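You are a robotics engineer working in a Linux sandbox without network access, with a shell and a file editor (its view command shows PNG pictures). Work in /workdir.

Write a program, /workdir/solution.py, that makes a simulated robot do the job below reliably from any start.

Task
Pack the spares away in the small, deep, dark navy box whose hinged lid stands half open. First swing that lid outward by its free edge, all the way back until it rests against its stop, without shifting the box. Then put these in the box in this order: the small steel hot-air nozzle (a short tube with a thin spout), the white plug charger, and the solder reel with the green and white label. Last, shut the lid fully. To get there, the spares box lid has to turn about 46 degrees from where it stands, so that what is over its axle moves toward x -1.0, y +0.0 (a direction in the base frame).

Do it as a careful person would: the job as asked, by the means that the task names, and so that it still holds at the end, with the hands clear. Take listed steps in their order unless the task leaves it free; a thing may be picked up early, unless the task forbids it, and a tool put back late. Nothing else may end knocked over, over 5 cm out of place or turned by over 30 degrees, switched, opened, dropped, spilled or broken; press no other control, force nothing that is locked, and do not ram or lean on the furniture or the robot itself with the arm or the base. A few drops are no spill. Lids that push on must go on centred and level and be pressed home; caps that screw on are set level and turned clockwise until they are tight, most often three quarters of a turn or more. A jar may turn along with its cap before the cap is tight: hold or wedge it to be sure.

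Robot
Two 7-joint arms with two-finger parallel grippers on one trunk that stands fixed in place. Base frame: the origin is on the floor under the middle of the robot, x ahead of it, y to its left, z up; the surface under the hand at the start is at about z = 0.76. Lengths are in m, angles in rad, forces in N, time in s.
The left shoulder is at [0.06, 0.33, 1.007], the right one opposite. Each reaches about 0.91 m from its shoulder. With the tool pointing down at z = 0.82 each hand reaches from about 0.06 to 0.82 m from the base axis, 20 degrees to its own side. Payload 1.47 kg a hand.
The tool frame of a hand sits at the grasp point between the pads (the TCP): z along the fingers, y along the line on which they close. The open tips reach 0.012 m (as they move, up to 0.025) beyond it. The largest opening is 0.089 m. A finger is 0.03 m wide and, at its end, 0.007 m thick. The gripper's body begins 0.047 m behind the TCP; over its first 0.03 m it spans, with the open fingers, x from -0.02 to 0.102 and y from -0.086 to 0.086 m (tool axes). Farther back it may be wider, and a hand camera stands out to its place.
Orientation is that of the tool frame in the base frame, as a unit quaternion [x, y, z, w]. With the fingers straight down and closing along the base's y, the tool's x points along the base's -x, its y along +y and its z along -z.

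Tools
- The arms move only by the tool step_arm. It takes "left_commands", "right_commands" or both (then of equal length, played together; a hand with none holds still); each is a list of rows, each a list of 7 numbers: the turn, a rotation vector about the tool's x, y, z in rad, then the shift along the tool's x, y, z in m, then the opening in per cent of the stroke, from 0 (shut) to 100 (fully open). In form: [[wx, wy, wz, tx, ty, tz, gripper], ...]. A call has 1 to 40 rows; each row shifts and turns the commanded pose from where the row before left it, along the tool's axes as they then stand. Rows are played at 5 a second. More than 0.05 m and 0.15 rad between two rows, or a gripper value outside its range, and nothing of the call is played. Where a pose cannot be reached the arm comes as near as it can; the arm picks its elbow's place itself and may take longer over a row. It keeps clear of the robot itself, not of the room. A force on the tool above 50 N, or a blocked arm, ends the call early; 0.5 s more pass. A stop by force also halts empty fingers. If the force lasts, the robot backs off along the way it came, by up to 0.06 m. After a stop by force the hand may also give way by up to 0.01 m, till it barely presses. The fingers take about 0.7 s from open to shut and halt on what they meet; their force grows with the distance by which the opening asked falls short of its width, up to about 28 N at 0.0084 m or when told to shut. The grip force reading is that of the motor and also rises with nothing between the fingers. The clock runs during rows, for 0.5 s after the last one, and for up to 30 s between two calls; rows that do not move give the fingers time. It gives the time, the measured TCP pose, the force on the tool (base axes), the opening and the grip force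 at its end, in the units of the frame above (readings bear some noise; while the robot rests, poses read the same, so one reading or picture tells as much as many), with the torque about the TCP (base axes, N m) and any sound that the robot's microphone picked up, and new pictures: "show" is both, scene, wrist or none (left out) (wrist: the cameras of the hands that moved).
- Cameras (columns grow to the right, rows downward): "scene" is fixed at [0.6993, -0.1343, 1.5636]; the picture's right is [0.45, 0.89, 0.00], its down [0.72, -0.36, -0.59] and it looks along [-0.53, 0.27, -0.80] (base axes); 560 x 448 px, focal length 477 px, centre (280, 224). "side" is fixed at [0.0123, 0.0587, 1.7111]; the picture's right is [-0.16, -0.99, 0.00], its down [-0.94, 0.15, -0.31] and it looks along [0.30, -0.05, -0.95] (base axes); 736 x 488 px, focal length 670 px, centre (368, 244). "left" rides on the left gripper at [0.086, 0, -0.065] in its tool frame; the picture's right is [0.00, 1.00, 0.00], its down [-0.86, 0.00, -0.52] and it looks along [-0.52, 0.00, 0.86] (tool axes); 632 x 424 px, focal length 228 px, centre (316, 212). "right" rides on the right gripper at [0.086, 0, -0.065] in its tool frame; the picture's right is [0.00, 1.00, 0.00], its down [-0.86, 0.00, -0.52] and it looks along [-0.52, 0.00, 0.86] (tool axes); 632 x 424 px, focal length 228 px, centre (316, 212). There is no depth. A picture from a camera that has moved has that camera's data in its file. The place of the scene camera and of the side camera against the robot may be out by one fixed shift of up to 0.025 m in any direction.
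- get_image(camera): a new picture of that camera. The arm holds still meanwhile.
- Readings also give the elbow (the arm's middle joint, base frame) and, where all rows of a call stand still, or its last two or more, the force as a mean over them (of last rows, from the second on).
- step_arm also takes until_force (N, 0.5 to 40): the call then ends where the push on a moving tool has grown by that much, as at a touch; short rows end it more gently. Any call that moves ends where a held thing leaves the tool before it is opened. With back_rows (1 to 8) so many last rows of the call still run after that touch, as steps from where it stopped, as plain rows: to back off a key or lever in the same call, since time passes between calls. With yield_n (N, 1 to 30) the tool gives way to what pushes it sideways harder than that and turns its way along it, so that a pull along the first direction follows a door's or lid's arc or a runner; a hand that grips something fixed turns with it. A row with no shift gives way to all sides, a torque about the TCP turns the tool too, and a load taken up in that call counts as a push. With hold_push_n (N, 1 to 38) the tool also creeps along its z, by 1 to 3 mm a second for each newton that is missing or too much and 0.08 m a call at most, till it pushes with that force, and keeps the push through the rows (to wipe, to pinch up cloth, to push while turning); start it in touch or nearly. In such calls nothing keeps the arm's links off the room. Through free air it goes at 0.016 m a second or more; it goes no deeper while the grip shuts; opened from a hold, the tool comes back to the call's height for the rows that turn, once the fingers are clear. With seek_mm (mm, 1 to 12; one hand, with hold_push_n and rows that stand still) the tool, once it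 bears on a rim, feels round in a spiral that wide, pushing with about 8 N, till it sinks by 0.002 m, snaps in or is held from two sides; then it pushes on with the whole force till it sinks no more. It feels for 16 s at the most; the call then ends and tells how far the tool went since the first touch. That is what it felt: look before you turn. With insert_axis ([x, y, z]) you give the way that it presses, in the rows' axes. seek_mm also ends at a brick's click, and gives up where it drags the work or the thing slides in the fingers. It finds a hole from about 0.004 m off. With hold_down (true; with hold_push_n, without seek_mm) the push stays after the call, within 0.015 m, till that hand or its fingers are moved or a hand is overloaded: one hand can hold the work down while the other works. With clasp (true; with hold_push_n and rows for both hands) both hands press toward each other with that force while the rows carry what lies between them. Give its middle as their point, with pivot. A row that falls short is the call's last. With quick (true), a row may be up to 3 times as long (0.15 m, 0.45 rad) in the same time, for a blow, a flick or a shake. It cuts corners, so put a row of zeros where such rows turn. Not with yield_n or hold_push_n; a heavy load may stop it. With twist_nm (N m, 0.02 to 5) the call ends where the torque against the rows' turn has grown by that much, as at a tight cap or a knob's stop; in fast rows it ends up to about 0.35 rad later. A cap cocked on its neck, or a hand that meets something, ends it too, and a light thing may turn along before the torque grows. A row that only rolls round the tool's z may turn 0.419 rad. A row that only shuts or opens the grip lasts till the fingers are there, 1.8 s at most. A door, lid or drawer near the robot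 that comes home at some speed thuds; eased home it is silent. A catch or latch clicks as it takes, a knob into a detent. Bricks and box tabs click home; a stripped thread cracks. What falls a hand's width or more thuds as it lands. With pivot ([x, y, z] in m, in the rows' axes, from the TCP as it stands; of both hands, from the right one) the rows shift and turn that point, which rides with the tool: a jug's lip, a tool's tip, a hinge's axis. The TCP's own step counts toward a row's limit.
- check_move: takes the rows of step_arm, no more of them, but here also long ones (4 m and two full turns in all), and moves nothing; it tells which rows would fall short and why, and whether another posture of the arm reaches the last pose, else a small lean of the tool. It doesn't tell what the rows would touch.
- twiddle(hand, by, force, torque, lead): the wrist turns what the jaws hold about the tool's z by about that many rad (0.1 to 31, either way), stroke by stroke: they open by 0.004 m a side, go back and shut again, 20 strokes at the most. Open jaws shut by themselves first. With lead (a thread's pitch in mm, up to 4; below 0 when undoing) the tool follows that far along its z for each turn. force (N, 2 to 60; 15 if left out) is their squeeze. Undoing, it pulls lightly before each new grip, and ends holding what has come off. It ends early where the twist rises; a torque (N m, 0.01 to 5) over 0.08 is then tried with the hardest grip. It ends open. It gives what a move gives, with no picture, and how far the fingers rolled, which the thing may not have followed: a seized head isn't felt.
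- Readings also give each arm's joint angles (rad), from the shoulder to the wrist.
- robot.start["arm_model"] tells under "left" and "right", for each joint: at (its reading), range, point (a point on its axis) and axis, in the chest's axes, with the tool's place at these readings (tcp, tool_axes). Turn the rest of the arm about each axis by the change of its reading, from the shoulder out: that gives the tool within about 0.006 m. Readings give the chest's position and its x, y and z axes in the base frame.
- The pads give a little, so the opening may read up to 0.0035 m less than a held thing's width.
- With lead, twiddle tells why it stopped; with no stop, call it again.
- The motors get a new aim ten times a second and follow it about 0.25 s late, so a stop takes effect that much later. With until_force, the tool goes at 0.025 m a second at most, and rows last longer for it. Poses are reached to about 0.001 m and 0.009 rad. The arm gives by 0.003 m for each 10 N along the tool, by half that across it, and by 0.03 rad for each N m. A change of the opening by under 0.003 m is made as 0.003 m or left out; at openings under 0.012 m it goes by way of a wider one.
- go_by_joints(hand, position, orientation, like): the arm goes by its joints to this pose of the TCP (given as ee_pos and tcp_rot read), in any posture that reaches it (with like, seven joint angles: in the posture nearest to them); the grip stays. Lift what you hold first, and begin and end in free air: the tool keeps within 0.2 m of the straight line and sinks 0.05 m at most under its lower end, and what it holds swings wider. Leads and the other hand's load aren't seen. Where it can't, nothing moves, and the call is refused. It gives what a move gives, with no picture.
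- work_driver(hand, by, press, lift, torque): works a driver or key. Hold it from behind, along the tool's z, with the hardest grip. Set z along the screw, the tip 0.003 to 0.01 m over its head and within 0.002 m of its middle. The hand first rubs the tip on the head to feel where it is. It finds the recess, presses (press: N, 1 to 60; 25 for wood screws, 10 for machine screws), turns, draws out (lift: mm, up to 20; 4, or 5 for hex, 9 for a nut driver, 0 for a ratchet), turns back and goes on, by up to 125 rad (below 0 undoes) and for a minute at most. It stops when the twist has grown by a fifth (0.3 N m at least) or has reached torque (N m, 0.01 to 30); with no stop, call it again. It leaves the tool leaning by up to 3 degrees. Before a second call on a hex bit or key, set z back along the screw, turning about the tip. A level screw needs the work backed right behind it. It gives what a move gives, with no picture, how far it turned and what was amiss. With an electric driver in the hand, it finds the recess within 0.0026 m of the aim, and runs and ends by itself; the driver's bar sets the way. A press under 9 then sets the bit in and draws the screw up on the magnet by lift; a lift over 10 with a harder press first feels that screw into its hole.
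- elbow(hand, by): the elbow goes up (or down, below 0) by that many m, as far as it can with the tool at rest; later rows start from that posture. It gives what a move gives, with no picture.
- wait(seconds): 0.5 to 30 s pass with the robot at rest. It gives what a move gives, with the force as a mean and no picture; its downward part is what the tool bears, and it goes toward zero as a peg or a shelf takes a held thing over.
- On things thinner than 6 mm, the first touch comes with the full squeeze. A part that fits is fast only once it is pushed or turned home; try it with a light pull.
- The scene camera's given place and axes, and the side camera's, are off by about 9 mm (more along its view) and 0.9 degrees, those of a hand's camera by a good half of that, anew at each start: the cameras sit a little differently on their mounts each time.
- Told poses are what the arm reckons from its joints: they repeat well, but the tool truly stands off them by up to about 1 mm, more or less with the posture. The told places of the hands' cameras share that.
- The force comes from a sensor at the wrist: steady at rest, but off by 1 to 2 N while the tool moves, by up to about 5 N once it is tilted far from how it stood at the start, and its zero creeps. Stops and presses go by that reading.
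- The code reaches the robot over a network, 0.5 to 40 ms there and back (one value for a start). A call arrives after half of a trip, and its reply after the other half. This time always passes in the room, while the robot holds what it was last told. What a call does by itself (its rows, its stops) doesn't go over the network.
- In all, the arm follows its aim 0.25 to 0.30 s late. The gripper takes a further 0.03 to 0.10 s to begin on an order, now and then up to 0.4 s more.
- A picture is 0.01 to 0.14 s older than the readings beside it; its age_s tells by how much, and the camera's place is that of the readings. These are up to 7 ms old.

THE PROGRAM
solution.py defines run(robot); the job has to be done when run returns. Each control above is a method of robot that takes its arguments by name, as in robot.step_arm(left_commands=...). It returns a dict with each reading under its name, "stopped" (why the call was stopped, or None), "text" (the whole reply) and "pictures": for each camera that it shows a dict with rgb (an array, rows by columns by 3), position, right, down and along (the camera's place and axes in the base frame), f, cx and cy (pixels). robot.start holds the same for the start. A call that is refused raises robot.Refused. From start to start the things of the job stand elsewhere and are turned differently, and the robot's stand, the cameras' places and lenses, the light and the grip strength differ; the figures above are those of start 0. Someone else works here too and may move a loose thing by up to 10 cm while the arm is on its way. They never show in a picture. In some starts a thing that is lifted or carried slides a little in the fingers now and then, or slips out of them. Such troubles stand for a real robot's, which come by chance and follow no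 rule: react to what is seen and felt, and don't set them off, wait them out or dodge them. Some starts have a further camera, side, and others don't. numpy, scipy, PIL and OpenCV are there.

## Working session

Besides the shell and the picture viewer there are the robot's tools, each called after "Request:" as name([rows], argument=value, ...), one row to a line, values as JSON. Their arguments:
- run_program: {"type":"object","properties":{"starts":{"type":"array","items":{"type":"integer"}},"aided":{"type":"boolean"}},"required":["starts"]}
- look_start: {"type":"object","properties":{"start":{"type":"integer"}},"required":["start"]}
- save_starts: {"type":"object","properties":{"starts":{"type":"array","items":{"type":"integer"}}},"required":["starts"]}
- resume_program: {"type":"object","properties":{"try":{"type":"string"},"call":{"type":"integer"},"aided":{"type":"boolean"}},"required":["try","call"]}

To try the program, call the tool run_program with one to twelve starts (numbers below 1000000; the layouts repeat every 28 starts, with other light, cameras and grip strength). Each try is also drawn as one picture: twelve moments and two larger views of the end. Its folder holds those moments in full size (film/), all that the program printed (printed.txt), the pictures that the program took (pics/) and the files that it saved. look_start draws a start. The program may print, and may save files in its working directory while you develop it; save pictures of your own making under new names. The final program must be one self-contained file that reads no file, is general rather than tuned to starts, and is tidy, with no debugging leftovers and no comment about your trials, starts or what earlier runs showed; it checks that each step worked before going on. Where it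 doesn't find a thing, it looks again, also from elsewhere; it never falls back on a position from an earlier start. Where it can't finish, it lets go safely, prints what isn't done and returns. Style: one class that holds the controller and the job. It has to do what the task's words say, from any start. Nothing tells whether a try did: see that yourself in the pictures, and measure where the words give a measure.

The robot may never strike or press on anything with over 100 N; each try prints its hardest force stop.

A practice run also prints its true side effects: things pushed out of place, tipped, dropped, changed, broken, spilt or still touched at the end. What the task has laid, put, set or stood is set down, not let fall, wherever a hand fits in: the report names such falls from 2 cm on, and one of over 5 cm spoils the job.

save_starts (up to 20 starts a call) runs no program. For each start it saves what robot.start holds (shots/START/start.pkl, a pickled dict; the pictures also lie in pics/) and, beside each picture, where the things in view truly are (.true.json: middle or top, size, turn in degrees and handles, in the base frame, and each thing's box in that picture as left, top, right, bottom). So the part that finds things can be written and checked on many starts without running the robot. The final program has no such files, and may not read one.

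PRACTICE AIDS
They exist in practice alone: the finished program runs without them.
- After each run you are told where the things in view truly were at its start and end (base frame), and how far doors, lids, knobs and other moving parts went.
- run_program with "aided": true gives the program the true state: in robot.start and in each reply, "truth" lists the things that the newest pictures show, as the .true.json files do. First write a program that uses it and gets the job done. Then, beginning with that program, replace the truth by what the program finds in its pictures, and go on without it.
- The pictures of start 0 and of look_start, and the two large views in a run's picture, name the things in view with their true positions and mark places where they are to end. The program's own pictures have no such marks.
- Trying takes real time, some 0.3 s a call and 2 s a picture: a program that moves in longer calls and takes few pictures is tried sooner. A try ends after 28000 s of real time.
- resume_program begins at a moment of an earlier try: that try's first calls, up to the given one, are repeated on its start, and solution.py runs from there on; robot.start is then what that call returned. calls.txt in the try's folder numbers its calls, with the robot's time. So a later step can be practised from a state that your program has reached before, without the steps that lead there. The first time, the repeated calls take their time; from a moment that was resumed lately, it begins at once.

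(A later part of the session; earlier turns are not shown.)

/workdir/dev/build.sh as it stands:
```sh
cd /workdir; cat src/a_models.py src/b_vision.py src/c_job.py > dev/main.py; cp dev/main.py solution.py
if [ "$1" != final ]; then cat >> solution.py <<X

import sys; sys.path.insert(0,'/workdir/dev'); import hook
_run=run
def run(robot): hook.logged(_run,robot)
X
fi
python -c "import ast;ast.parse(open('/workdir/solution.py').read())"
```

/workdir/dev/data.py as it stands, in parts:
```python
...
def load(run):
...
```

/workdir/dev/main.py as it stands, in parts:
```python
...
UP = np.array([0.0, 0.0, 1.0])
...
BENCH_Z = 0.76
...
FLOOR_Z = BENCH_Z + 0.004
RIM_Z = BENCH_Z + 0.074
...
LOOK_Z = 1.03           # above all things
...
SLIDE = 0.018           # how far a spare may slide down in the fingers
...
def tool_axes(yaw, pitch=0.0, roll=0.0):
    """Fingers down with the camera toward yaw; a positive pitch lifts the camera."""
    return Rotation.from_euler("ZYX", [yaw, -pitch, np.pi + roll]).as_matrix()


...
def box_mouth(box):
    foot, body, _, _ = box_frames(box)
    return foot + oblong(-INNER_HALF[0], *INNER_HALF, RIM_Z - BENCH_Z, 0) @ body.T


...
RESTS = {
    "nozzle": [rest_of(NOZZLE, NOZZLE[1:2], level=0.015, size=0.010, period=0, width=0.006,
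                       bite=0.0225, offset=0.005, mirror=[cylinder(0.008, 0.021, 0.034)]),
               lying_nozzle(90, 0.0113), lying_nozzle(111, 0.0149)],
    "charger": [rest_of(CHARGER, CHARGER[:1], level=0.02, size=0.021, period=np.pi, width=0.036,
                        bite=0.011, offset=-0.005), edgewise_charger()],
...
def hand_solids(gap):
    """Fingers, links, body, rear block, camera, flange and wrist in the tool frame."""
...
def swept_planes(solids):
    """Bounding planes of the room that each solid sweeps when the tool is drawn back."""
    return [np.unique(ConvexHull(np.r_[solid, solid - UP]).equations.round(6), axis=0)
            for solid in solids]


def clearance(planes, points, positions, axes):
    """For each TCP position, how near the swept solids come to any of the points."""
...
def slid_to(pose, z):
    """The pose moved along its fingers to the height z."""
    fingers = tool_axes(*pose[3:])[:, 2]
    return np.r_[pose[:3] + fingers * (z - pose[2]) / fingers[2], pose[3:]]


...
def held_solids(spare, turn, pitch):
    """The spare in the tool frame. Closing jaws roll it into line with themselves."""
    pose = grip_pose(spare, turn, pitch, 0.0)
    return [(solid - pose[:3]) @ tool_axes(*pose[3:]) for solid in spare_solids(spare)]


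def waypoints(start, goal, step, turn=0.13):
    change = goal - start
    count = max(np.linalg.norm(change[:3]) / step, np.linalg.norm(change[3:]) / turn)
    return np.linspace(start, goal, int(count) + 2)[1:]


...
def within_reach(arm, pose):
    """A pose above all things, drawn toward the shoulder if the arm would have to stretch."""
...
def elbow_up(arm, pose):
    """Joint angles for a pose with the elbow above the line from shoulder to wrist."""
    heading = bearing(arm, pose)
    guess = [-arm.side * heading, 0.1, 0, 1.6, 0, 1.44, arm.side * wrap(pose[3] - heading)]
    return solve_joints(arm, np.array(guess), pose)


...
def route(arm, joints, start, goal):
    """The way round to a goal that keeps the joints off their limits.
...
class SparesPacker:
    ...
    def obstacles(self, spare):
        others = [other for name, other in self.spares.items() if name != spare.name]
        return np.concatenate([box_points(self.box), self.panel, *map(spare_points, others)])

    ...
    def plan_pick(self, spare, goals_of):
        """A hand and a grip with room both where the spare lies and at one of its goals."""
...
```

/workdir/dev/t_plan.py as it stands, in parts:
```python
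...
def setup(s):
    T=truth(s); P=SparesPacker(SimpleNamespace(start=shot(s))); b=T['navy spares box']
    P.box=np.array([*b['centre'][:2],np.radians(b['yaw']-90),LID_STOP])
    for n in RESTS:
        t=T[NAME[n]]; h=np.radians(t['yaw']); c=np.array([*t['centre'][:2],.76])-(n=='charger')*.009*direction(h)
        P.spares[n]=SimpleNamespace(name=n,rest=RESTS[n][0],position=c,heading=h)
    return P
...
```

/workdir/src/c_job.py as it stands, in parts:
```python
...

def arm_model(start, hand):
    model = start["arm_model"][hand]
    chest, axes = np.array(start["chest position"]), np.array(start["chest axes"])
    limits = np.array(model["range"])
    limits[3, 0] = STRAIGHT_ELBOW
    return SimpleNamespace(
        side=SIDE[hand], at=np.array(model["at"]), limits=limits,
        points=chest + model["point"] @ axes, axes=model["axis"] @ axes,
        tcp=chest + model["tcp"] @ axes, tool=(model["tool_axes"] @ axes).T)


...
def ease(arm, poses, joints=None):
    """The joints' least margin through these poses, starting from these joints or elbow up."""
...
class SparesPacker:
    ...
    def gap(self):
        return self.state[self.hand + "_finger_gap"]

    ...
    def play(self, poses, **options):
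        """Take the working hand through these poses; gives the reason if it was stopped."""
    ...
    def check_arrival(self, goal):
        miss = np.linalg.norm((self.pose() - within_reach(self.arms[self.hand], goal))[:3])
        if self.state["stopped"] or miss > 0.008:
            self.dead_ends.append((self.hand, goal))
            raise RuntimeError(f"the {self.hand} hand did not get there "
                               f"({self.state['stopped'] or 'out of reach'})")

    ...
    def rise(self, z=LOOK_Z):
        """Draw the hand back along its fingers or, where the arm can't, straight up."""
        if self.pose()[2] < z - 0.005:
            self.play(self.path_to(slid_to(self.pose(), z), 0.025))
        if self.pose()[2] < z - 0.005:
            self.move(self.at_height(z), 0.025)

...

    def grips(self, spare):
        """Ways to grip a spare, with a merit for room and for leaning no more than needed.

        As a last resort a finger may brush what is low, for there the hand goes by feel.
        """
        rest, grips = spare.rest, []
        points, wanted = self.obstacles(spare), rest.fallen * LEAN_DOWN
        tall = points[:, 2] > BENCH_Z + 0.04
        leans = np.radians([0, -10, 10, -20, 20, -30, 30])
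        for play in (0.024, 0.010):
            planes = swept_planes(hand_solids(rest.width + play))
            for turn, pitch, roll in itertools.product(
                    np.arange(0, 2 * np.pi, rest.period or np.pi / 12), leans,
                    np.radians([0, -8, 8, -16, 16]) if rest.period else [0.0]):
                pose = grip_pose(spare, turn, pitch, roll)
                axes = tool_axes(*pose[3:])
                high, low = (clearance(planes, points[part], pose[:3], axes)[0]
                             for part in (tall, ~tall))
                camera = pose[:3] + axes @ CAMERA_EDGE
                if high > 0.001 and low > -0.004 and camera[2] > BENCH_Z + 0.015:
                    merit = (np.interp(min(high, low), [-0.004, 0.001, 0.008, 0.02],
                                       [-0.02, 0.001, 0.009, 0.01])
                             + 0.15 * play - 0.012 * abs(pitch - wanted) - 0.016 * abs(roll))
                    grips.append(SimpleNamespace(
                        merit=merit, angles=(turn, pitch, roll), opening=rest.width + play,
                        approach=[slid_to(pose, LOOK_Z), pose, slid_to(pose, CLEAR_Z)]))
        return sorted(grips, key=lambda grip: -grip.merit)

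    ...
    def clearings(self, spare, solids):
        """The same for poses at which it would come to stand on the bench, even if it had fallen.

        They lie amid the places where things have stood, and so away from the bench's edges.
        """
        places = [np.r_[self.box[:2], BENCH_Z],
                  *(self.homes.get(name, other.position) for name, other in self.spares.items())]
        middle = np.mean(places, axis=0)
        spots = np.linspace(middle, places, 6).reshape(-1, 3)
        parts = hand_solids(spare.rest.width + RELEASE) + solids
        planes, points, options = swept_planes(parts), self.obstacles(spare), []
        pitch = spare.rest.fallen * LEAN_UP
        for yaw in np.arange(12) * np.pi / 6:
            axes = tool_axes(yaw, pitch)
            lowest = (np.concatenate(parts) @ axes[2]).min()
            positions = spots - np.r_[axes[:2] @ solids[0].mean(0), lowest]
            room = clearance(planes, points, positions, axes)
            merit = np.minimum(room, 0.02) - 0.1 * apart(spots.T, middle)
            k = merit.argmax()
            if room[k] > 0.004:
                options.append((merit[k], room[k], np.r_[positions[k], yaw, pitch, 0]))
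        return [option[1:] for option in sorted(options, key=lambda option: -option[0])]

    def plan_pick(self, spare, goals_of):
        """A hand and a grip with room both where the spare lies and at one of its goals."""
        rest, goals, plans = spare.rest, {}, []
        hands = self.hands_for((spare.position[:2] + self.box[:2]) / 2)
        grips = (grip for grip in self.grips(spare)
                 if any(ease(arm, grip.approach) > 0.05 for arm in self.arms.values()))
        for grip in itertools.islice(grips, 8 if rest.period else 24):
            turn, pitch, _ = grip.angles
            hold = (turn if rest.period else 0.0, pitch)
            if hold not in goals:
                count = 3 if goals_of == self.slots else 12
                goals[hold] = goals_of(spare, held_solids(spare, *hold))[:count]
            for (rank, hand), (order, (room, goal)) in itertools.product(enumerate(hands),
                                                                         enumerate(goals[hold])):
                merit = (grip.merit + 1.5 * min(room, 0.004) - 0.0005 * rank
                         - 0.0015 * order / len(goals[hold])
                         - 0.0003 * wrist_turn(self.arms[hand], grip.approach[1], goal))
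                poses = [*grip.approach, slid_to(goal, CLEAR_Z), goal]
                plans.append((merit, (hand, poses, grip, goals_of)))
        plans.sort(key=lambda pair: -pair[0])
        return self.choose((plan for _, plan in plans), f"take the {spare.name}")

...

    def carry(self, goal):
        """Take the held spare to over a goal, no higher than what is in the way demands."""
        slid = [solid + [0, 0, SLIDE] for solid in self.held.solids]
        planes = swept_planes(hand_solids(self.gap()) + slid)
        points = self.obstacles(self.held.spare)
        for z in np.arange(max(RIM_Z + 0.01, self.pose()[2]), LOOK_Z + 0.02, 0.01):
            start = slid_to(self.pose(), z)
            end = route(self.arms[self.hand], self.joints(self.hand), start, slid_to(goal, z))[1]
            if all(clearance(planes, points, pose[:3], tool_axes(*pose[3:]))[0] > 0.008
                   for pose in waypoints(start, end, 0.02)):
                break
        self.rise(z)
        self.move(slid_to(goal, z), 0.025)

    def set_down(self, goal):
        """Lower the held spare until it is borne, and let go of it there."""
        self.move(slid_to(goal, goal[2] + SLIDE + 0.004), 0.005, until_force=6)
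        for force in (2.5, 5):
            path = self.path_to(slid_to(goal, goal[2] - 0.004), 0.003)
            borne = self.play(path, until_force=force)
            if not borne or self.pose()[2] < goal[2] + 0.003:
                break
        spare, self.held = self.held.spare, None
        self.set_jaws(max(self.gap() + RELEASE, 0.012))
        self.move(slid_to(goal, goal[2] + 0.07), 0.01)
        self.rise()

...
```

```bash
cd /workdir; grep -n "^def swept_planes" -A32 src/a_models.py; sed -n 40,48p src/a_models.py; grep -n "^def box_points" -A16 src/a_models.py;  grep -n "^def box_frames" -A10 src/a_models.py
```

```text
251:def swept_planes(solids):
252-    """Bounding planes of the room that each solid sweeps when the tool is drawn back."""
253-    return [np.unique(ConvexHull(np.r_[solid, solid - UP]).equations.round(6), axis=0)
254-            for solid in solids]
255-
256-
257-def clearance(planes, points, positions, axes):
258-    """For each TCP position, how near the swept solids come to any of the points."""
259-    points = (points @ axes).astype(np.float32)
260-    positions = (np.reshape(positions, (-1, 3)) @ axes).astype(np.float32)
261-    least = np.full(len(positions), 1.0, np.float32)
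262-    for faces in planes:
263-        outside = np.full((len(positions), len(points)), -1.0, np.float32)
264-        for face in faces.astype(np.float32):
265-            beyond = points @ face[:3] + (face[3] - positions @ face[:3])[:, None]
266-            np.maximum(outside, beyond, outside)
267-        least = np.minimum(least, outside.min(1, initial=1.0))
268-    return least
269-

ATTEMPTS = 10
SURE = 0.65             # the score from which a spare counts as recognised
RELEASE = 0.0045        # how far the jaws open to let go
SLIDE = 0.018           # how far a spare may slide down in the fingers
LEAN_DOWN = np.radians(-30)  # a fallen spare is gripped leaning so ...
LEAN_UP = np.radians(45)     # ... and set down leaning so, which stands it up
SURVEY_POSES = np.array([[0.31, 0.14, 1.10, 3.1, 0, 0], [0.45, -0.08, 1.08, -1.6, 0.15, 0],
                         [0.55, 0.08, 1.08, 0.3, 0.3, 0]])
130:def box_points(box):
131-    """Points of the box that a hand coming from above can meet."""
132-    _, _, hinge, lid = box_frames(box)
133-    body, cover, tab = box_solids(box)
134-    face = hinge + grid((0.004, 0.1, -0.054, 0.055), 0.009, 0).reshape(-1, 3) @ lid.T
135-    rings = (box_mouth(box), body[:8] + 0.01 * UP, body[8:], cover[:8], cover[8:], tab[:8])
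136-    return np.concatenate([face, *map(along_ring, rings)])
137-
138-
139-# ---------------------------------------------------------------- the spares
140-
141-def rest_of(solids, face, level, size, period, width, bite, offset=0.0, mirror=(), fallen=False):
142-    """A way in which a spare can lie, with its origin under the place to grip."""
143-    return SimpleNamespace(
144-        solids=solids,  # its shape
145-        face=face,      # the solids that look pale from above, the main one first
146-        level=level,    # the height of that face
110:def box_frames(box):
111-    """Origin and axes of the body, and of the lid at its hinge."""
112-    foot, body = np.array([box[0], box[1], BENCH_Z]), rotation(box[2] * UP)
113-    return foot, body, foot + body @ [-0.05, 0, RIM_Z - BENCH_Z], body @ rotation([0, -box[3], 0])
114-
115-
116-def box_solids(box):
117-    """Body, lid and tab."""
118-    foot, body, hinge, lid = box_frames(box)
119-    walls = np.r_[oblong(-0.0477, 0.0477, 0.0531, 0), oblong(-0.0493, 0.0493, 0.0547, 0.073)]
120-    return [foot + walls @ body.T,
```

```bash
cd /workdir/dev; cat > t_carry0.py <<'E'
from t_plan import *
import pickle
from multiprocessing import Pool
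def one(s):
    P=setup(s); out=[]
    for n in RESTS:
        sp=P.spares[n]
        hand,poses,g,_=P.plan_pick(sp,P.slots); sl=poses[-1]; H=held_solids(sp,*g.angles[:2])
        arm=P.arms[hand]; q=elbow_up(arm,within_reach(arm,poses[0])); st=poses[0]
        m,st,q=route(arm,q,st,poses[1])
        out.append(dict(s=s,n=n,hand=hand,start=st,q=q,goal=sl,H=H,box=P.box.copy(),spares=pickle.loads(pickle.dumps(P.spares))))
        m=sl[:3]+tool_axes(sl[3])@H[0].mean(0); sp.position=np.r_[m[:2],FLOOR_Z]; sp.heading=sl[3]-g.angles[0]; P.packed[n]=sp.position
    return out
if __name__=='__main__':
    with Pool(4) as p: r=sum(p.map(one,range(28)),[])
    pickle.dump(r,open('carries.pkl','wb')); print(len(r))
E
nproc; OMP_NUM_THREADS=1 python t_carry0.py
cat > t_carry1.py <<'E'
from t_plan import *
import pickle
HS=np.arange(RIM_Z+0.01,LOOK_Z+0.02,0.01)
def need(planes,points,way):
    o=[]
    for pose in way:
        free=clearance(planes,points,[slid_to(pose,z)[:3] for z in HS],tool_axes(*pose[3:]))>0.008
        o.append(HS[free.argmax()] if free.any() else HS[-1])
    return np.array(o)
R=pickle.load(open('carries.pkl','rb')); Z=[]
for c in R:
    P=setup(c['s']); P.spares=c['spares']; sp=P.spares[c['n']]; arm=P.arms[c['hand']]
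    planes=swept_planes(hand_solids(sp.rest.width)+[x+[0,0,SLIDE] for x in c['H']]); points=P.obstacles(sp)
    start=slid_to(c['start'],HS[0]); end=route(arm,c['q'],start,slid_to(c['goal'],HS[0]))[1]
    way=np.r_[[start],waypoints(start,end,0.02)]; u=np.linspace(0,1,len(way))
    d=end[:2]-start[:2]; side=np.r_[-d[1],d[0],0,0,0,0]/np.hypot(*d)
    z0=need(planes,points,way); row=[z0.max(), np.hypot(*d)*u[(z0>=z0.max()-0.005).argmax()]]
    for b in (0.03,0.06,0.09):
        row.append(min(need(planes,points,way+k*b*np.sin(np.pi*u**1.3)[:,None]*side).max() for k in (1,-1)))
    Z.append(row)
    if row[0]>0.935: print(c['s'],c['n'][:3],np.round(row,2).tolist(),end='; ')
Z=np.array(Z); print(); print(np.round(np.percentile(Z[:,0],[10,25,50,75,90]),3),(Z[:,0]>0.935).mean(),[(np.minimum.accumulate(Z[:,[0,2,3,4]],1)[:,k]>0.935).mean().round(2) for k in range(4)])
E
time python t_carry1.py
```

```text
2
84
0 cha [1.0, 0.09, 0.99, 0.97, 0.92]; 1 noz [0.98, 0.05, 0.94, 0.91, 0.91]; 1 cha [1.0, 0.06, 1.0, 0.99, 0.99]; 2 noz [1.01, 0.16, 1.01, 0.91, 0.91]; 2 cha [1.0, 0.08, 0.99, 0.98, 0.91]; 3 noz [1.01, 0.06, 1.01, 0.96, 0.91]; 4 noz [1.01, 0.12, 1.0, 0.91, 0.91]; 4 cha [1.0, 0.05, 1.0, 0.99, 0.98]; 5 ree [0.99, 0.08, 0.98, 0.9, 0.89]; 6 ree [0.99, 0.05, 0.94, 0.89, 0.89]; 7 noz [1.01, 0.09, 0.99, 0.91, 0.91]; 7 cha [0.96, 0.08, 0.9, 0.9, 0.9]; 8 noz [1.01, 0.04, 1.01, 1.01, 0.95]; 8 cha [1.0, 0.11, 1.0, 0.99, 0.99]; 9 ree [1.0, 0.07, 0.99, 0.96, 0.9]; 10 ree [0.99, 0.06, 0.99, 0.99, 0.99]; 13 noz [1.01, 0.14, 1.01, 0.91, 0.91]; 13 cha [0.98, 0.13, 0.91, 0.9, 0.9]; 14 ree [0.99, 0.02, 0.99, 0.99, 0.99]; 15 noz [1.01, 0.05, 0.94, 0.91, 0.91]; 15 cha [1.0, 0.14, 0.99, 0.98, 0.9]; 15 ree [1.0, 0.04, 0.99, 0.99, 0.99]; 16 noz [1.01, 0.19, 1.01, 1.01, 0.91]; 16 ree [0.99, 0.2, 0.99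, 0.99, 0.98]; 17 ree [0.99, 0.03, 0.99, 0.99, 0.96]; 18 noz [1.0, 0.03, 0.93, 0.91, 0.91]; 18 ree [0.99, 0.13, 0.99, 0.99, 0.91]; 19 cha [0.98, 0.12, 0.9, 0.9, 0.9]; 20 ree [0.96, 0.09, 0.9, 0.89, 0.89]; 21 cha [1.0, 0.16, 1.0, 0.99, 0.98]; 21 ree [0.96, 0.17, 0.89, 0.89, 0.89]; 22 cha [0.99, 0.07, 0.91, 0.9, 0.9]; 23 cha [1.0, 0.16, 0.99, 0.9, 0.9]; 24 cha [1.0, 0.09, 0.99, 0.95, 0.9]; 25 noz [1.0, 0.15, 0.91, 0.91, 0.91]; 25 cha [0.99, 0.12, 0.95, 0.9, 0.9]; 27 cha [0.99, 0.05, 0.92, 0.9, 0.9]; 
[0.894 0.904 0.914 0.996 1.004] 0.44047619047619047 [np.float64(0.44), np.float64(0.33), np.float64(0.21), np.float64(0.12)]
real	0m19.502s
user	0m18.676s
sys	0m0.166s
```

```bash
cd /workdir; python - <<'E'
p='/workdir/src/c_job.py'; s=open(p).read()
old=s[s.index('    def carry(self, goal):'):s.index('    def set_down(self, goal):')]
new='''    def carry(self, goal):
        """Take the held spare to over a goal by the lowest way that the arm can follow."""
        arm, joints = self.arms[self.hand], self.joints(self.hand)
        way = next(way for bow, way in self.low_ways(goal)
                   if bow == 0 or ease(arm, way, joints) > 0.05)
        self.rise(way[0][2])
        self.play([within_reach(arm, pose) for leg in zip(way, way[1:])
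                   for pose in waypoints(*leg, 0.025)])
        self.check_arrival(way[-1])

'''
s=s.replace(old,new)

a='    def plan_pick(self, spare, goals_of):'
new='''    def low_ways(self, goal):
        """Ways to carry the held spare to over a goal as (bow, poses), the lowest first.

        They bow round what is tall but stay amid the things, and climb only where they have to.
        """
        slid = [solid + [0, 0, SLIDE] for solid in self.held.solids]
        planes = swept_planes(hand_solids(self.gap()) + slid)
        points = self.obstacles(self.held.spare)
        start = slid_to(self.pose(), max(RIM_Z + 0.01, self.pose()[2]))
        end = route(self.arms[self.hand], self.joints(self.hand), start, slid_to(goal, start[2]))[1]
        straight = np.array([start, *waypoints(start, end, 0.018, 0.12)])
        swing = np.sin(np.pi * np.linspace(0, 1, len(straight)) ** 1.3)
        aside = np.outer(swing, np.cross(UP, end[:3] - start[:3])[:2])
        places = np.array([start[:3], end[:3], *self.places(), *box_mouth(self.box)])[:, :2]
        ways = []
        for bow in np.arange(-4, 5) * 0.15:
            poses = straight.copy()
            poses[:, :2] = np.clip(poses[:, :2] + bow * aside,
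                                   places.min(0) - 0.02, places.max(0) + 0.02)
            ways.append((bow, climb_over(planes, points, poses, 0.008 * (1 + swing))))
        return sorted(ways, key=lambda pair: pair[1][-1][2] + 0.03 * abs(pair[0]))

'''
s=s.replace(a,new+a)

a='''        places = [np.r_[self.box[:2], BENCH_Z],
                  *(self.homes.get(name, other.position) for name, other in self.spares.items())]
        middle = np.mean(places, axis=0)
        spots = np.linspace(middle, places, 6).reshape(-1, 3)
'''
assert a in s
s=s.replace(a,'''        middle = np.mean(self.places(), axis=0)
        spots = np.linspace(middle, self.places(), 6).reshape(-1, 3)
''')
a='    def grips(self, spare):'
s=s.replace(a,'''    def places(self):
        """Where things have stood on the bench."""
        return [np.r_[self.box[:2], BENCH_Z],
                *(self.homes.get(name, spare.position) for name, spare in self.spares.items())]

'''+a)

a='def arm_model(start, hand):'
s=s.replace(a,'''def climb_over(planes, points, poses, margins):
    """The poses raised just ahead of what is in their way, and never lowered again."""
    heights = [poses[0][2]]
    for pose, margin in zip(poses, margins):
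        ladder = np.arange(heights[-1], LOOK_Z + 0.02, 0.01)
        free = clearance(planes, points, [slid_to(pose, z)[:3] for z in ladder],
                         tool_axes(*pose[3:])) > margin
        heights.append(min(ladder[free], default=max(ladder, default=heights[-1])))
    ahead = np.r_[heights[2:], heights[-1]]
    ramp = 0.04 * np.arange(len(poses))
    return list(map(slid_to, poses, np.maximum.accumulate((ahead - ramp)[::-1])[::-1] + ramp))


'''+a)
open(p,'w').write(s)
E
sh dev/build.sh; cd dev; cat > t_carry2.py <<'E'
from t_plan import *
import pickle
R=pickle.load(open('carries.pkl','rb')); Z=[]
for c in R:
    P=setup(c['s']); P.homes={k:v.position.copy() for k,v in P.spares.items()}; P.spares=c['spares']; sp=P.spares[c['n']]; arm=P.arms[c['hand']]
    P.hand=c['hand']; P.pose=lambda:c['start']; P.joints=lambda h:c['q']; P.gap=lambda:sp.rest.width
    P.held=SimpleNamespace(spare=sp,solids=c['H']); t=time.time()
    W=P.low_ways(c['goal']); bow,way=next((b,w) for b,w in W if b==0 or ease(arm,w,c['q'])>0.05); t=time.time()-t
    st=[w for b,w in W if b==0][0]; way=np.array(way)
    rows=[within_reach(arm,p) for leg in zip(way,way[1:]) for p in waypoints(*leg,0.025)]
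    planes=swept_planes(hand_solids(sp.rest.width)+[x+[0,0,SLIDE] for x in c['H']]); points=P.obstacles(sp)
    fine=[p for leg in zip(rows,rows[1:]) for p in waypoints(*leg,0.008,0.05)]
    room=min(clearance(planes,points,p[:3],tool_axes(*p[3:]))[0] for p in fine)
    Z.append([st[-1][2],way[-1,2],way[0,2],np.mean(way[:,2]),abs(bow),len(rows),room,t,bow!=W[0][0]])
Z=np.array(Z); np.set_printoptions(precision=3,suppress=True,linewidth=150)
print('straight top, top, first, mean, bow, rows, room, secs, skipped'); print(np.percentile(Z,[0,10,50,75,90,100],axis=0)); print((Z[:,:2]>0.94).mean(0),Z[:,-1].sum())
E
python t_carry2.py
```

```text
straight top, top, first, mean, bow, rows, room, secs, skipped
[[ 0.904  0.894  0.844  0.859  0.     6.     0.01   0.125  0.   ]
 [ 0.904  0.904  0.844  0.87   0.    11.     0.01   0.161  0.   ]
 [ 0.924  0.914  0.844  0.887  0.15  16.     0.015  0.237  0.   ]
 [ 1.006  0.917  0.844  0.904  0.45  19.     0.017  0.282  0.   ]
 [ 1.014  0.961  0.894  0.921  0.6   24.     0.022  0.364  0.   ]
 [ 1.024  1.014  0.954  0.99   0.6   34.     0.023  0.58   0.   ]]
[0.464 0.131] 0.0
```

```bash
cd /workdir; python - <<'E'
p='/workdir/src/c_job.py'; s=open(p).read()
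def sub(a,b):
    global s
    assert s.count(a)==1,a
    s=s.replace(a,b)
sub('ladder = np.arange(heights[-1], LOOK_Z + 0.02, 0.01)','ladder = np.arange(heights[-1], max(heights[-1], LOOK_Z) + 0.005, 0.01)')
sub('heights.append(min(ladder[free], default=max(ladder, default=heights[-1])))','heights.append(min(ladder[free], default=ladder[-1]))')
sub('max(RIM_Z + 0.01, self.pose()[2])','max(RIM_Z + 0.02, self.pose()[2])')
open(p,'w').write(s)
E
sh dev/build.sh; cd dev; python t_carry2.py; awk 'length>100' main.py | wc -l
```

```text
straight top, top, first, mean, bow, rows, room, secs, skipped
[[ 0.904  0.894  0.854  0.866  0.     6.     0.01   0.126  0.   ]
 [ 0.904  0.904  0.854  0.875  0.    10.     0.01   0.162  0.   ]
 [ 0.924  0.914  0.854  0.889  0.15  16.     0.015  0.228  0.   ]
 [ 1.014  0.917  0.854  0.906  0.45  19.     0.017  0.283  0.   ]
 [ 1.014  0.961  0.894  0.921  0.6   23.7    0.022  0.356  0.   ]
 [ 1.024  1.014  0.954  0.99   0.6   34.     0.023  0.72   0.   ]]
[0.464 0.131] 0.0
0
```

Request:
run_program(starts=[81,42,32,76,92,93], aided=false)

```text
start 81: the program ran to its end; ended at 304 s after 176 calls; force stops 0; side effects: none; picture: runs/040_start81/film.png
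truly, at the start (base frame, m): spares box lid middle [0.406, -0.02, 0.877], turned to 53.8 degrees (shut 0.0, open 100.0); spare hot-air nozzle middle [0.436, 0.195, 0.777], turned -6.0 degrees; navy spares box middle [0.417, -0.04, 0.797], turned 29.0 degrees; plug charger middle [0.501, 0.146, 0.772], turned -96.0 degrees; solder reel middle [0.496, -0.15, 0.772], turned -168.0 degrees; soldering station plug middle [0.64, -0.242, 0.91], turned 0.0 degrees; soldering station cord middle [0.621, -0.279, 0.795]
truly, at the end (base frame, m): spares box lid middle [0.419, -0.039, 0.838], turned to -0.0 degrees (shut 0.0, open 100.0); spare hot-air nozzle middle [0.455, -0.033, 0.781], turned 148.0 degrees; navy spares box middle [0.418, -0.038, 0.797], turned 29.0 degrees; plug charger middle [0.406, -0.034, 0.776], turned 158.0 degrees; solder reel middle [0.417, -0.037, 0.8], turned -139.0 degrees; soldering station middle [0.616, -0.405, 0.802], turned 90.0 degrees; soldering station plug middle [0.64, -0.242, 0.91], turned 0.0 degrees; brass wool tip cleaner middle [0.6, -0.505, 0.778], turned 90.0 degrees
truly, parts that move: spares box lid turns from 0 (shut) to 100 (open) degrees: 53.8 at the start, -0 to 100 on the way, -0 at the end; tool case lid turns from 0 (shut) to 105 (open) degrees: -0 at the start, -0 to -0 on the way, -0 at the end; iron power switch turns from -12 (shut) to 12 (open) degrees: -12 at the start, -12 to -12 on the way, -12 at the end
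Setback (pack the charger): the charger slipped out of the fingers

start 42: the program ran to its end; ended at 259 s after 143 calls; force stops 0; side effects: none; picture: runs/040_start42/film.png
truly, at the start (base frame, m): spares box lid middle [0.466, -0.089, 0.877], turned to 53.8 degrees (shut 0.0, open 100.0); spare hot-air nozzle middle [0.383, 0.148, 0.777], turned -113.0 degrees; navy spares box middle [0.462, -0.067, 0.797], turned -170.0 degrees; plug charger middle [0.558, 0.083, 0.772], turned -81.0 degrees; solder reel middle [0.402, -0.172, 0.772], turned -119.0 degrees; soldering station plug middle [0.64, -0.292, 0.91], turned 0.0 degrees; orange keypad flex middle [0.636, 0.109, 0.753], turned 162.0 degrees; opened phone housing middle [0.64, 0.13, 0.753], turned 170.0 degrees; soldering station cord middle [0.621, -0.329, 0.795]
truly, at the end (base frame, m): spares box lid middle [0.463, -0.066, 0.838], turned to -0.0 degrees (shut 0.0, open 100.0); spare hot-air nozzle middle [0.426, -0.057, 0.781], turned 46.0 degrees; navy spares box middle [0.463, -0.066, 0.797], turned -170.0 degrees; plug charger middle [0.475, -0.074, 0.776], turned -40.0 degrees; solder reel middle [0.464, -0.065, 0.8], turned 70.0 degrees; soldering station middle [0.616, -0.455, 0.802], turned 90.0 degrees
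truly, parts that move: spares box lid turns from 0 (shut) to 100 (open) degrees: 53.8 at the start, -0 to 100 on the way, -0 at the end; tool case lid turns from 0 (shut) to 105 (open) degrees: -0 at the start, -0 to -0 on the way, -0 at the end

start 32: the program ran to its end; ended at 257 s after 145 calls; force stops 0; side effects: none; picture: runs/040_start32/film.png
truly, at the start (base frame, m): spares box lid middle [0.503, 0.142, 0.877], turned to 53.8 degrees (shut 0.0, open 100.0); spare hot-air nozzle middle [0.351, 0.245, 0.777], turned 138.0 degrees; navy spares box middle [0.525, 0.135, 0.797], turned 72.0 degrees; plug charger middle [0.424, 0.192, 0.772], turned 80.0 degrees; solder reel middle [0.384, -0.08, 0.772], turned 92.0 degrees; soldering station cord middle [0.621, -0.279, 0.795]; opened phone housing middle [0.64, 0.18, 0.753], turned 170.0 degrees
truly, at the end (base frame, m): spares box lid middle [0.527, 0.134, 0.838], turned to -0.0 degrees (shut 0.0, open 100.0); spare hot-air nozzle middle [0.549, 0.165, 0.781], turned 133.0 degrees; navy spares box middle [0.526, 0.135, 0.797], turned 72.0 degrees; plug charger middle [0.515, 0.127, 0.776], turned -157.0 degrees; solder reel middle [0.523, 0.131, 0.8], turned 114.0 degrees; soldering station middle [0.616, -0.405, 0.802], turned 90.0 degrees
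truly, parts that move: spares box lid turns from 0 (shut) to 100 (open) degrees: 53.8 at the start, -0 to 100 on the way, -0 at the end; tool case lid turns from 0 (shut) to 105 (open) degrees: -0 at the start, -0 to -0 on the way, -0 at the end; iron power switch turns from -12 (shut) to 12 (open) degrees: -12 at the start, -12 to -12 on the way, -12 at the end

start 76: the program ran to its end; ended at 238 s after 143 calls; force stops 0; side effects: none; picture: runs/040_start76/film.png
truly, at the start (base frame, m): spares box lid middle [0.443, -0.087, 0.877], turned to 53.8 degrees (shut 0.0, open 100.0); spare hot-air nozzle middle [0.464, 0.129, 0.777], turned -24.0 degrees; navy spares box middle [0.445, -0.064, 0.797], turned 176.0 degrees; plug charger middle [0.265, 0.109, 0.772], turned -142.0 degrees; solder reel middle [0.275, -0.141, 0.772], turned -173.0 degrees; soldering station plug middle [0.59, -0.292, 0.91], turned 0.0 degrees; soldering station cord middle [0.571, -0.329, 0.795]
truly, at the end (base frame, m): spares box lid middle [0.446, -0.063, 0.838], turned to -0.0 degrees (shut 0.0, open 100.0); spare hot-air nozzle middle [0.481, -0.053, 0.781], turned -42.0 degrees; navy spares box middle [0.446, -0.064, 0.797], turned 175.0 degrees; plug charger middle [0.436, -0.072, 0.776], turned -135.0 degrees; solder reel middle [0.445, -0.063, 0.8], turned -178.0 degrees; soldering station middle [0.566, -0.455, 0.802], turned 90.0 degrees; brass wool tip cleaner middle [0.55, -0.555, 0.778], turned 90.0 degrees; soldering station cord middle [0.571, -0.329, 0.795]
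truly, parts that move: spares box lid turns from 0 (shut) to 100 (open) degrees: 53.8 at the start, -0 to 100 on the way, -0 at the end; tool case lid turns from 0 (shut) to 105 (open) degrees: -0 at the start, -0 to -0 on the way, -0 at the end; iron power switch turns from -12 (shut) to 12 (open) degrees: -12 at the start, -12 to -12 on the way, -12 at the end

start 92: the program ran to its end; ended at 252 s after 146 calls; force stops 0; side effects: none; picture: runs/040_start92/film.png
truly, at the start (base frame, m): spares box lid middle [0.372, 0.015, 0.877], turned to 53.8 degrees (shut 0.0, open 100.0); spare hot-air nozzle middle [0.393, 0.134, 0.777], turned 32.0 degrees; navy spares box middle [0.356, -0.001, 0.797], turned -44.0 degrees; plug charger middle [0.496, 0.125, 0.772], turned -156.0 degrees; solder reel middle [0.433, -0.213, 0.772], turned -101.0 degrees; soldering station plug middle [0.59, -0.292, 0.91], turned 0.0 degrees; soldering station cord middle [0.571, -0.329, 0.795]
truly, at the end (base frame, m): spares box lid middle [0.357, -0.003, 0.838], turned to -0.0 degrees (shut 0.0, open 100.0); spare hot-air nozzle middle [0.374, -0.036, 0.781], turned -42.0 degrees; navy spares box middle [0.357, -0.003, 0.797], turned -44.0 degrees; plug charger middle [0.357, 0.011, 0.776], turned 87.0 degrees; solder reel middle [0.357, -0.002, 0.8], turned -71.0 degrees; soldering station plug middle [0.59, -0.292, 0.91], turned 0.0 degrees; soldering station middle [0.566, -0.455, 0.802], turned 90.0 degrees; brass wool tip cleaner middle [0.55, -0.555, 0.778], turned 90.0 degrees; iron power switch middle [0.625, -0.419, 0.812], turned to -12.0 degrees (shut -12.0, open 12.0); soldering station cord middle [0.571, -0.329, 0.795]; iron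 temperature knob middle [0.628, -0.479, 0.792], turned to 0.0 degrees (shut 0.0, open 270.0)
truly, parts that move: spares box lid turns from 0 (shut) to 100 (open) degrees: 53.8 at the start, -0 to 99.9 on the way, -0 at the end; iron power switch turns from -12 (shut) to 12 (open) degrees: -12 at the start, -12 to -12 on the way, -12 at the end; iron temperature knob turns from 0 (shut) to 270 (open) degrees: 0 at the start, 0 to 0 on the way, 0 at the end; tool case lid turns from 0 (shut) to 105 (open) degrees: -0 at the start, -0 to -0 on the way, -0 at the end; side cutters arm turns from 0 (shut) to 26 (open) degrees: -0 at the start, -0 to -0 on the way, -0 at the end

start 93: the program ran to its end; ended at 261 s after 143 calls; force stops 0; side effects: none; picture: runs/040_start93/film.png
truly, at the start (base frame, m): spares box lid middle [0.4, -0.04, 0.877], turned to 53.8 degrees (shut 0.0, open 100.0); spare hot-air nozzle middle [0.251, -0.073, 0.777], turned -165.0 degrees; navy spares box middle [0.398, -0.018, 0.797], turned -174.0 degrees; plug charger middle [0.287, 0.208, 0.772], turned 140.0 degrees; solder reel middle [0.459, -0.115, 0.772], turned 9.0 degrees; soldering station plug middle [0.54, -0.242, 0.91], turned 0.0 degrees; soldering station cord middle [0.521, -0.279, 0.795]; orange keypad flex middle [0.536, 0.159, 0.753], turned 162.0 degrees; opened phone housing middle [0.54, 0.18, 0.753], turned 170.0 degrees; soldering station middle [0.516, -0.405, 0.802], turned 90.0 degrees
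truly, at the end (base frame, m): spares box lid middle [0.4, -0.016, 0.838], turned to -0.0 degrees (shut 0.0, open 100.0); spare hot-air nozzle middle [0.363, -0.006, 0.781], turned -174.0 degrees; navy spares box middle [0.4, -0.017, 0.797], turned -174.0 degrees; plug charger middle [0.408, -0.023, 0.776], turned -44.0 degrees; solder reel middle [0.4, -0.017, 0.8], turned -118.0 degrees; soldering station middle [0.516, -0.405, 0.802], turned 90.0 degrees; brass wool tip cleaner middle [0.5, -0.505, 0.778], turned 90.0 degrees; soldering station cord middle [0.521, -0.279, 0.795]; plywood offcut middle [0.591, -0.548, 0.763], turned 100.0 degrees; soldering iron cord middle [0.567, -0.629, 0.769]
truly, parts that move: spares box lid turns from 0 (shut) to 100 (open) degrees: 53.8 at the start, -0 to 100 on the way, -0 at the end; tool case lid turns from 0 (shut) to 105 (open) degrees: -0 at the start, -0 to -0 on the way, -0 at the end; iron power switch turns from -12 (shut) to 12 (open) degrees: -12 at the start, -12 to -12 on the way, -12 at the end; side cutters arm turns from 0 (shut) to 26 (open) degrees: -0 at the start, -0 to -0 on the way, -0 at the end
```

```bash
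cd /workdir; grep -n -B2 -A1 "slipped" runs/040_start81/trace.txt | cut -c1-230; python - <<'E'
import pickle,glob,numpy as np,re
for d in sorted(glob.glob('/workdir/runs/040_*')):
    L=[l for l in open(d+'/trace.txt') if re.search(r'/carry (left|right)',l)]
    print(d[-7:],[ (re.search(r' n(\d+) ',l).group(1), re.search(r', ([\d.]+)\] gap',l).group(1)[:5], re.search(r'F(\[.*?\])',l).group(1)) for l in L])
E
cat dev/boxerr.py | head -5; cat dev/rep.py | head -30
```

```text
76-73 t124.4 pack/pick/set_jaws left n1 [0.5021, 0.1603, 0.795] gap 0.0360 F[0.0, 0.2, 0.4] q[0.5, 0.3, -0.1, 2.2, 0.1, 0.6, 1.8] el1.27 
77-74 t126.2 pack/put_away/carry/rise left n3 [0.502, 0.1601, 0.8544] gap 0.0060 F[0.3, 0.2, 0.3] q[0.5, 0.2, -0.2, 2.2, 0.0, 0.8, 1.8] el1.29 stopped in row 3 (left hand): the held thing left the tool; the commanded pose is now t
78:# Setback (pack the charger): the charger slipped out of the fingers
79-75 t128.4 pack/observe/fly/rise left n8 [0.502, 0.1613, 1.0308] gap 0.0000 F[-0.1, 0.1, 0.3] q[0.5, -0.0, -0.1, 1.9, 0.0, 1.3, 1.8] el1.30 
start32 [('16', '0.914', '[-0.5, 0.3, 0.0]'), ('21', '1.014', '[0.0, 0.4, 0.0]'), ('19', '0.894', '[0.3, 0.6, -0.2]')]
start42 [('25', '0.913', '[-0.1, 0.1, 0.1]'), ('12', '0.903', '[0.2, -0.2, -0.3]'), ('30', '0.994', '[-0.4, -0.1, -0.2]')]
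start76 [('14', '0.914', '[0.2, 0.5, -0.2]'), ('16', '0.903', '[0.1, -0.1, -0.5]'), ('19', '0.894', '[0.4, 0.7, -0.4]')]
start81 [('23', '0.915', '[0.1, -0.3, 0.2]'), ('16', '0.904', '[0.4, 0.0, 0.0]'), ('9', '0.903', '[0.1, 0.6, -0.8]')]
start92 [('12', '1.015', '[0.2, -0.1, -0.2]'), ('24', '0.993', '[-0.2, 0.1, -0.5]'), ('15', '0.904', '[0.7, 0.5, 0.0]')]
start93 [('10', '0.913', '[-0.1, -0.1, -0.1]'), ('27', '0.904', '[-0.1, 0.3, -0.7]'), ('37', '1.014', '[-0.1, 0.5, -1.1]')]
import sys,glob,pickle,numpy as np
NM={'spare hot-air nozzle':'nozzle','plug charger':'charger','solder reel':'reel','navy spares box':'box','spares box lid':'lid'}
E=[]
for d in sorted(glob.glob('/workdir/runs/%s*'%sys.argv[1]),key=lambda d:int(d.split('start')[1])):
    s,calls=pickle.load(open(d+'/calls.pkl','rb')); tags={int(l.split()[0]):l.split()[2] for l in open(d+'/trace.txt') if l[0].isdigit()}
import sys,glob,pickle,re,numpy as np
from scipy.spatial.transform import Rotation as R
NM={'spare hot-air nozzle':'nozzle','plug charger':'charger','solder reel':'reel','navy spares box':'box','spares box lid':'lid'}
def rep(d,verbose):
    start,calls=pickle.load(open(d+'/calls.pkl','rb')); lines=open(d+'/trace.txt').read().split('\n')
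    K={}; out=[]; state=start; since=[]; order=iter(['nozzle','charger','reel']); cur=None; grip=None
    for l in lines:
        if l.startswith('# Done'):
            if 'open' in l or 'pack' in l: cur=next(order,None)
            continue
        if l.startswith(('#','REF')): out.append('['+l[2:100].replace('Setback ','')+']'); continue
        if not l: continue
        i=int(l.split()[0]); n,kw,o=calls[i-1]; tag=l.split()[2]
        if n=='wait': state=o; continue
        if n!='get_image':
            h=kw.get('hand') or [k for k in kw if k.endswith('_commands')][0].split('_')[0]
            state=o; since.append(tag)
            for t in o['text'].split('\n'):
                if 'heard' in t and 'shut_lid' not in tag or 'out of reach' in t: out.append('{%d %s}'%(i,t[:80]))
            if o['stopped'] and 'as much as was asked' not in o['stopped']: out.append('{%d %s %s}'%(i,tag,o['stopped'][:150]))
            if tag.endswith('set_down/set_jaws') and verbose: out.append('rel%.1f'%(1e3*(o[h+'_ee_pos'][2]-.764)))
            if 'shut_lid' in tag and 'until_force' in kw and verbose: out.append('F%d:%.1f%s'%(kw['until_force'],1e3*(o[h+'_ee_pos'][2]-.8643),'*'*('click' in o['text'])))
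            continue
        for t in o.get('truth',[]):
            k=NM.get(t['name'])
            if not k or k=='lid': continue
            c=np.array(t['centre']); 
            if k in K:
                dd=1e3*np.linalg.norm(c-K[k]['centre']); ph='+'.join(sorted({s.split('/')[-2] for s in since if '/' in s and s.split('/')[-2] in('stroke','open_lid','shut_lid','set_down','pick')}))
                if k=='box' and dd>(1.1 if verbose else 2.3): out.append('BOX%.0f@%d%s'%(dd,i,ph))
```

```bash
cd /workdir; grep -n "def climb_over" -A13 src/c_job.py; grep -n "def low_ways" -A24 src/c_job.py; grep -n "def carry" -A11 src/c_job.py; sed -n 1,14p src/a_models.py
```

```text
42:def climb_over(planes, points, poses, margins):
43-    """The poses raised just ahead of what is in their way, and never lowered again."""
44-    heights = [poses[0][2]]
45-    for pose, margin in zip(poses, margins):
46-        ladder = np.arange(heights[-1], max(heights[-1], LOOK_Z) + 0.005, 0.01)
47-        free = clearance(planes, points, [slid_to(pose, z)[:3] for z in ladder],
48-                         tool_axes(*pose[3:])) > margin
49-        heights.append(min(ladder[free], default=ladder[-1]))
50-    ahead = np.r_[heights[2:], heights[-1]]
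51-    ramp = 0.04 * np.arange(len(poses))
52-    return list(map(slid_to, poses, np.maximum.accumulate((ahead - ramp)[::-1])[::-1] + ramp))
53-
54-
55-def arm_model(start, hand):
430:    def low_ways(self, goal):
431-        """Ways to carry the held spare to over a goal as (bow, poses), the lowest first.
432-
433-        They bow round what is tall but stay amid the things, and climb only where they have to.
434-        """
435-        slid = [solid + [0, 0, SLIDE] for solid in self.held.solids]
436-        planes = swept_planes(hand_solids(self.gap()) + slid)
437-        points = self.obstacles(self.held.spare)
438-        start = slid_to(self.pose(), max(RIM_Z + 0.02, self.pose()[2]))
439-        end = route(self.arms[self.hand], self.joints(self.hand), start, slid_to(goal, start[2]))[1]
440-        straight = np.array([start, *waypoints(start, end, 0.018, 0.12)])
441-        swing = np.sin(np.pi * np.linspace(0, 1, len(straight)) ** 1.3)
442-        aside = np.outer(swing, np.cross(UP, end[:3] - start[:3])[:2])
443-        places = np.array([start[:3], end[:3], *self.places(), *box_mouth(self.box)])[:, :2]
444-        ways = []
445-        for bow in np.arange(-4, 5) * 0.15:
446-            poses = straight.copy()
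447-            poses[:, :2] = np.clip(poses[:, :2] + bow * aside,
448-                                   places.min(0) - 0.02, places.max(0) + 0.02)
449-            ways.append((bow, climb_over(planes, points, poses, 0.008 * (1 + swing))))
450-        return sorted(ways, key=lambda pair: pair[1][-1][2] + 0.03 * abs(pair[0]))
451-
452-    def plan_pick(self, spare, goals_of):
453-        """A hand and a grip with room both where the spare lies and at one of its goals."""
454-        rest, goals, plans = spare.rest, {}, []
734:    def carry(self, goal):
735-        """Take the held spare to over a goal by the lowest way that the arm can follow."""
736-        arm, joints = self.arms[self.hand], self.joints(self.hand)
737-        way = next(way for bow, way in self.low_ways(goal)
738-                   if bow == 0 or ease(arm, way, joints) > 0.05)
739-        self.rise(way[0][2])
740-        self.play([within_reach(arm, pose) for leg in zip(way, way[1:])
741-                   for pose in waypoints(*leg, 0.025)])
742-        self.check_arrival(way[-1])
743-
744-    def set_down(self, goal):
745-        """Lower the held spare until it is borne, and let go of it there."""
"""Pack the hot-air nozzle, the plug charger and the solder reel into the navy spares box.

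Everything is found with the two hand cameras. Their mounts are first calibrated against the
grain of the bench; then the outlines of simple solid models are fitted to the pictures. The
box is too light to be felt, so each move near it is planned for clearance beforehand and
checked by sight afterwards. Lengths are in m, angles in rad and forces in N.
"""
import contextlib
import itertools
from types import SimpleNamespace

import cv2
import numpy as np
from scipy import ndimage
```

```bash
cd /workdir; sh dev/build.sh final; md5sum solution.py; cp solution.py bak/solution_041.py; cp -r src bak/src_041; python -m pyflakes solution.py 2>&1 | head -5; grep -n "hook\|open(\|pickle\|truth" solution.py; tail -4 solution.py
```

```text
4d2804a069c3da3aab2e876ac92b8e13  solution.py
python3.13: No module named pyflakes


def run(robot):
    SparesPacker(robot).run()
```

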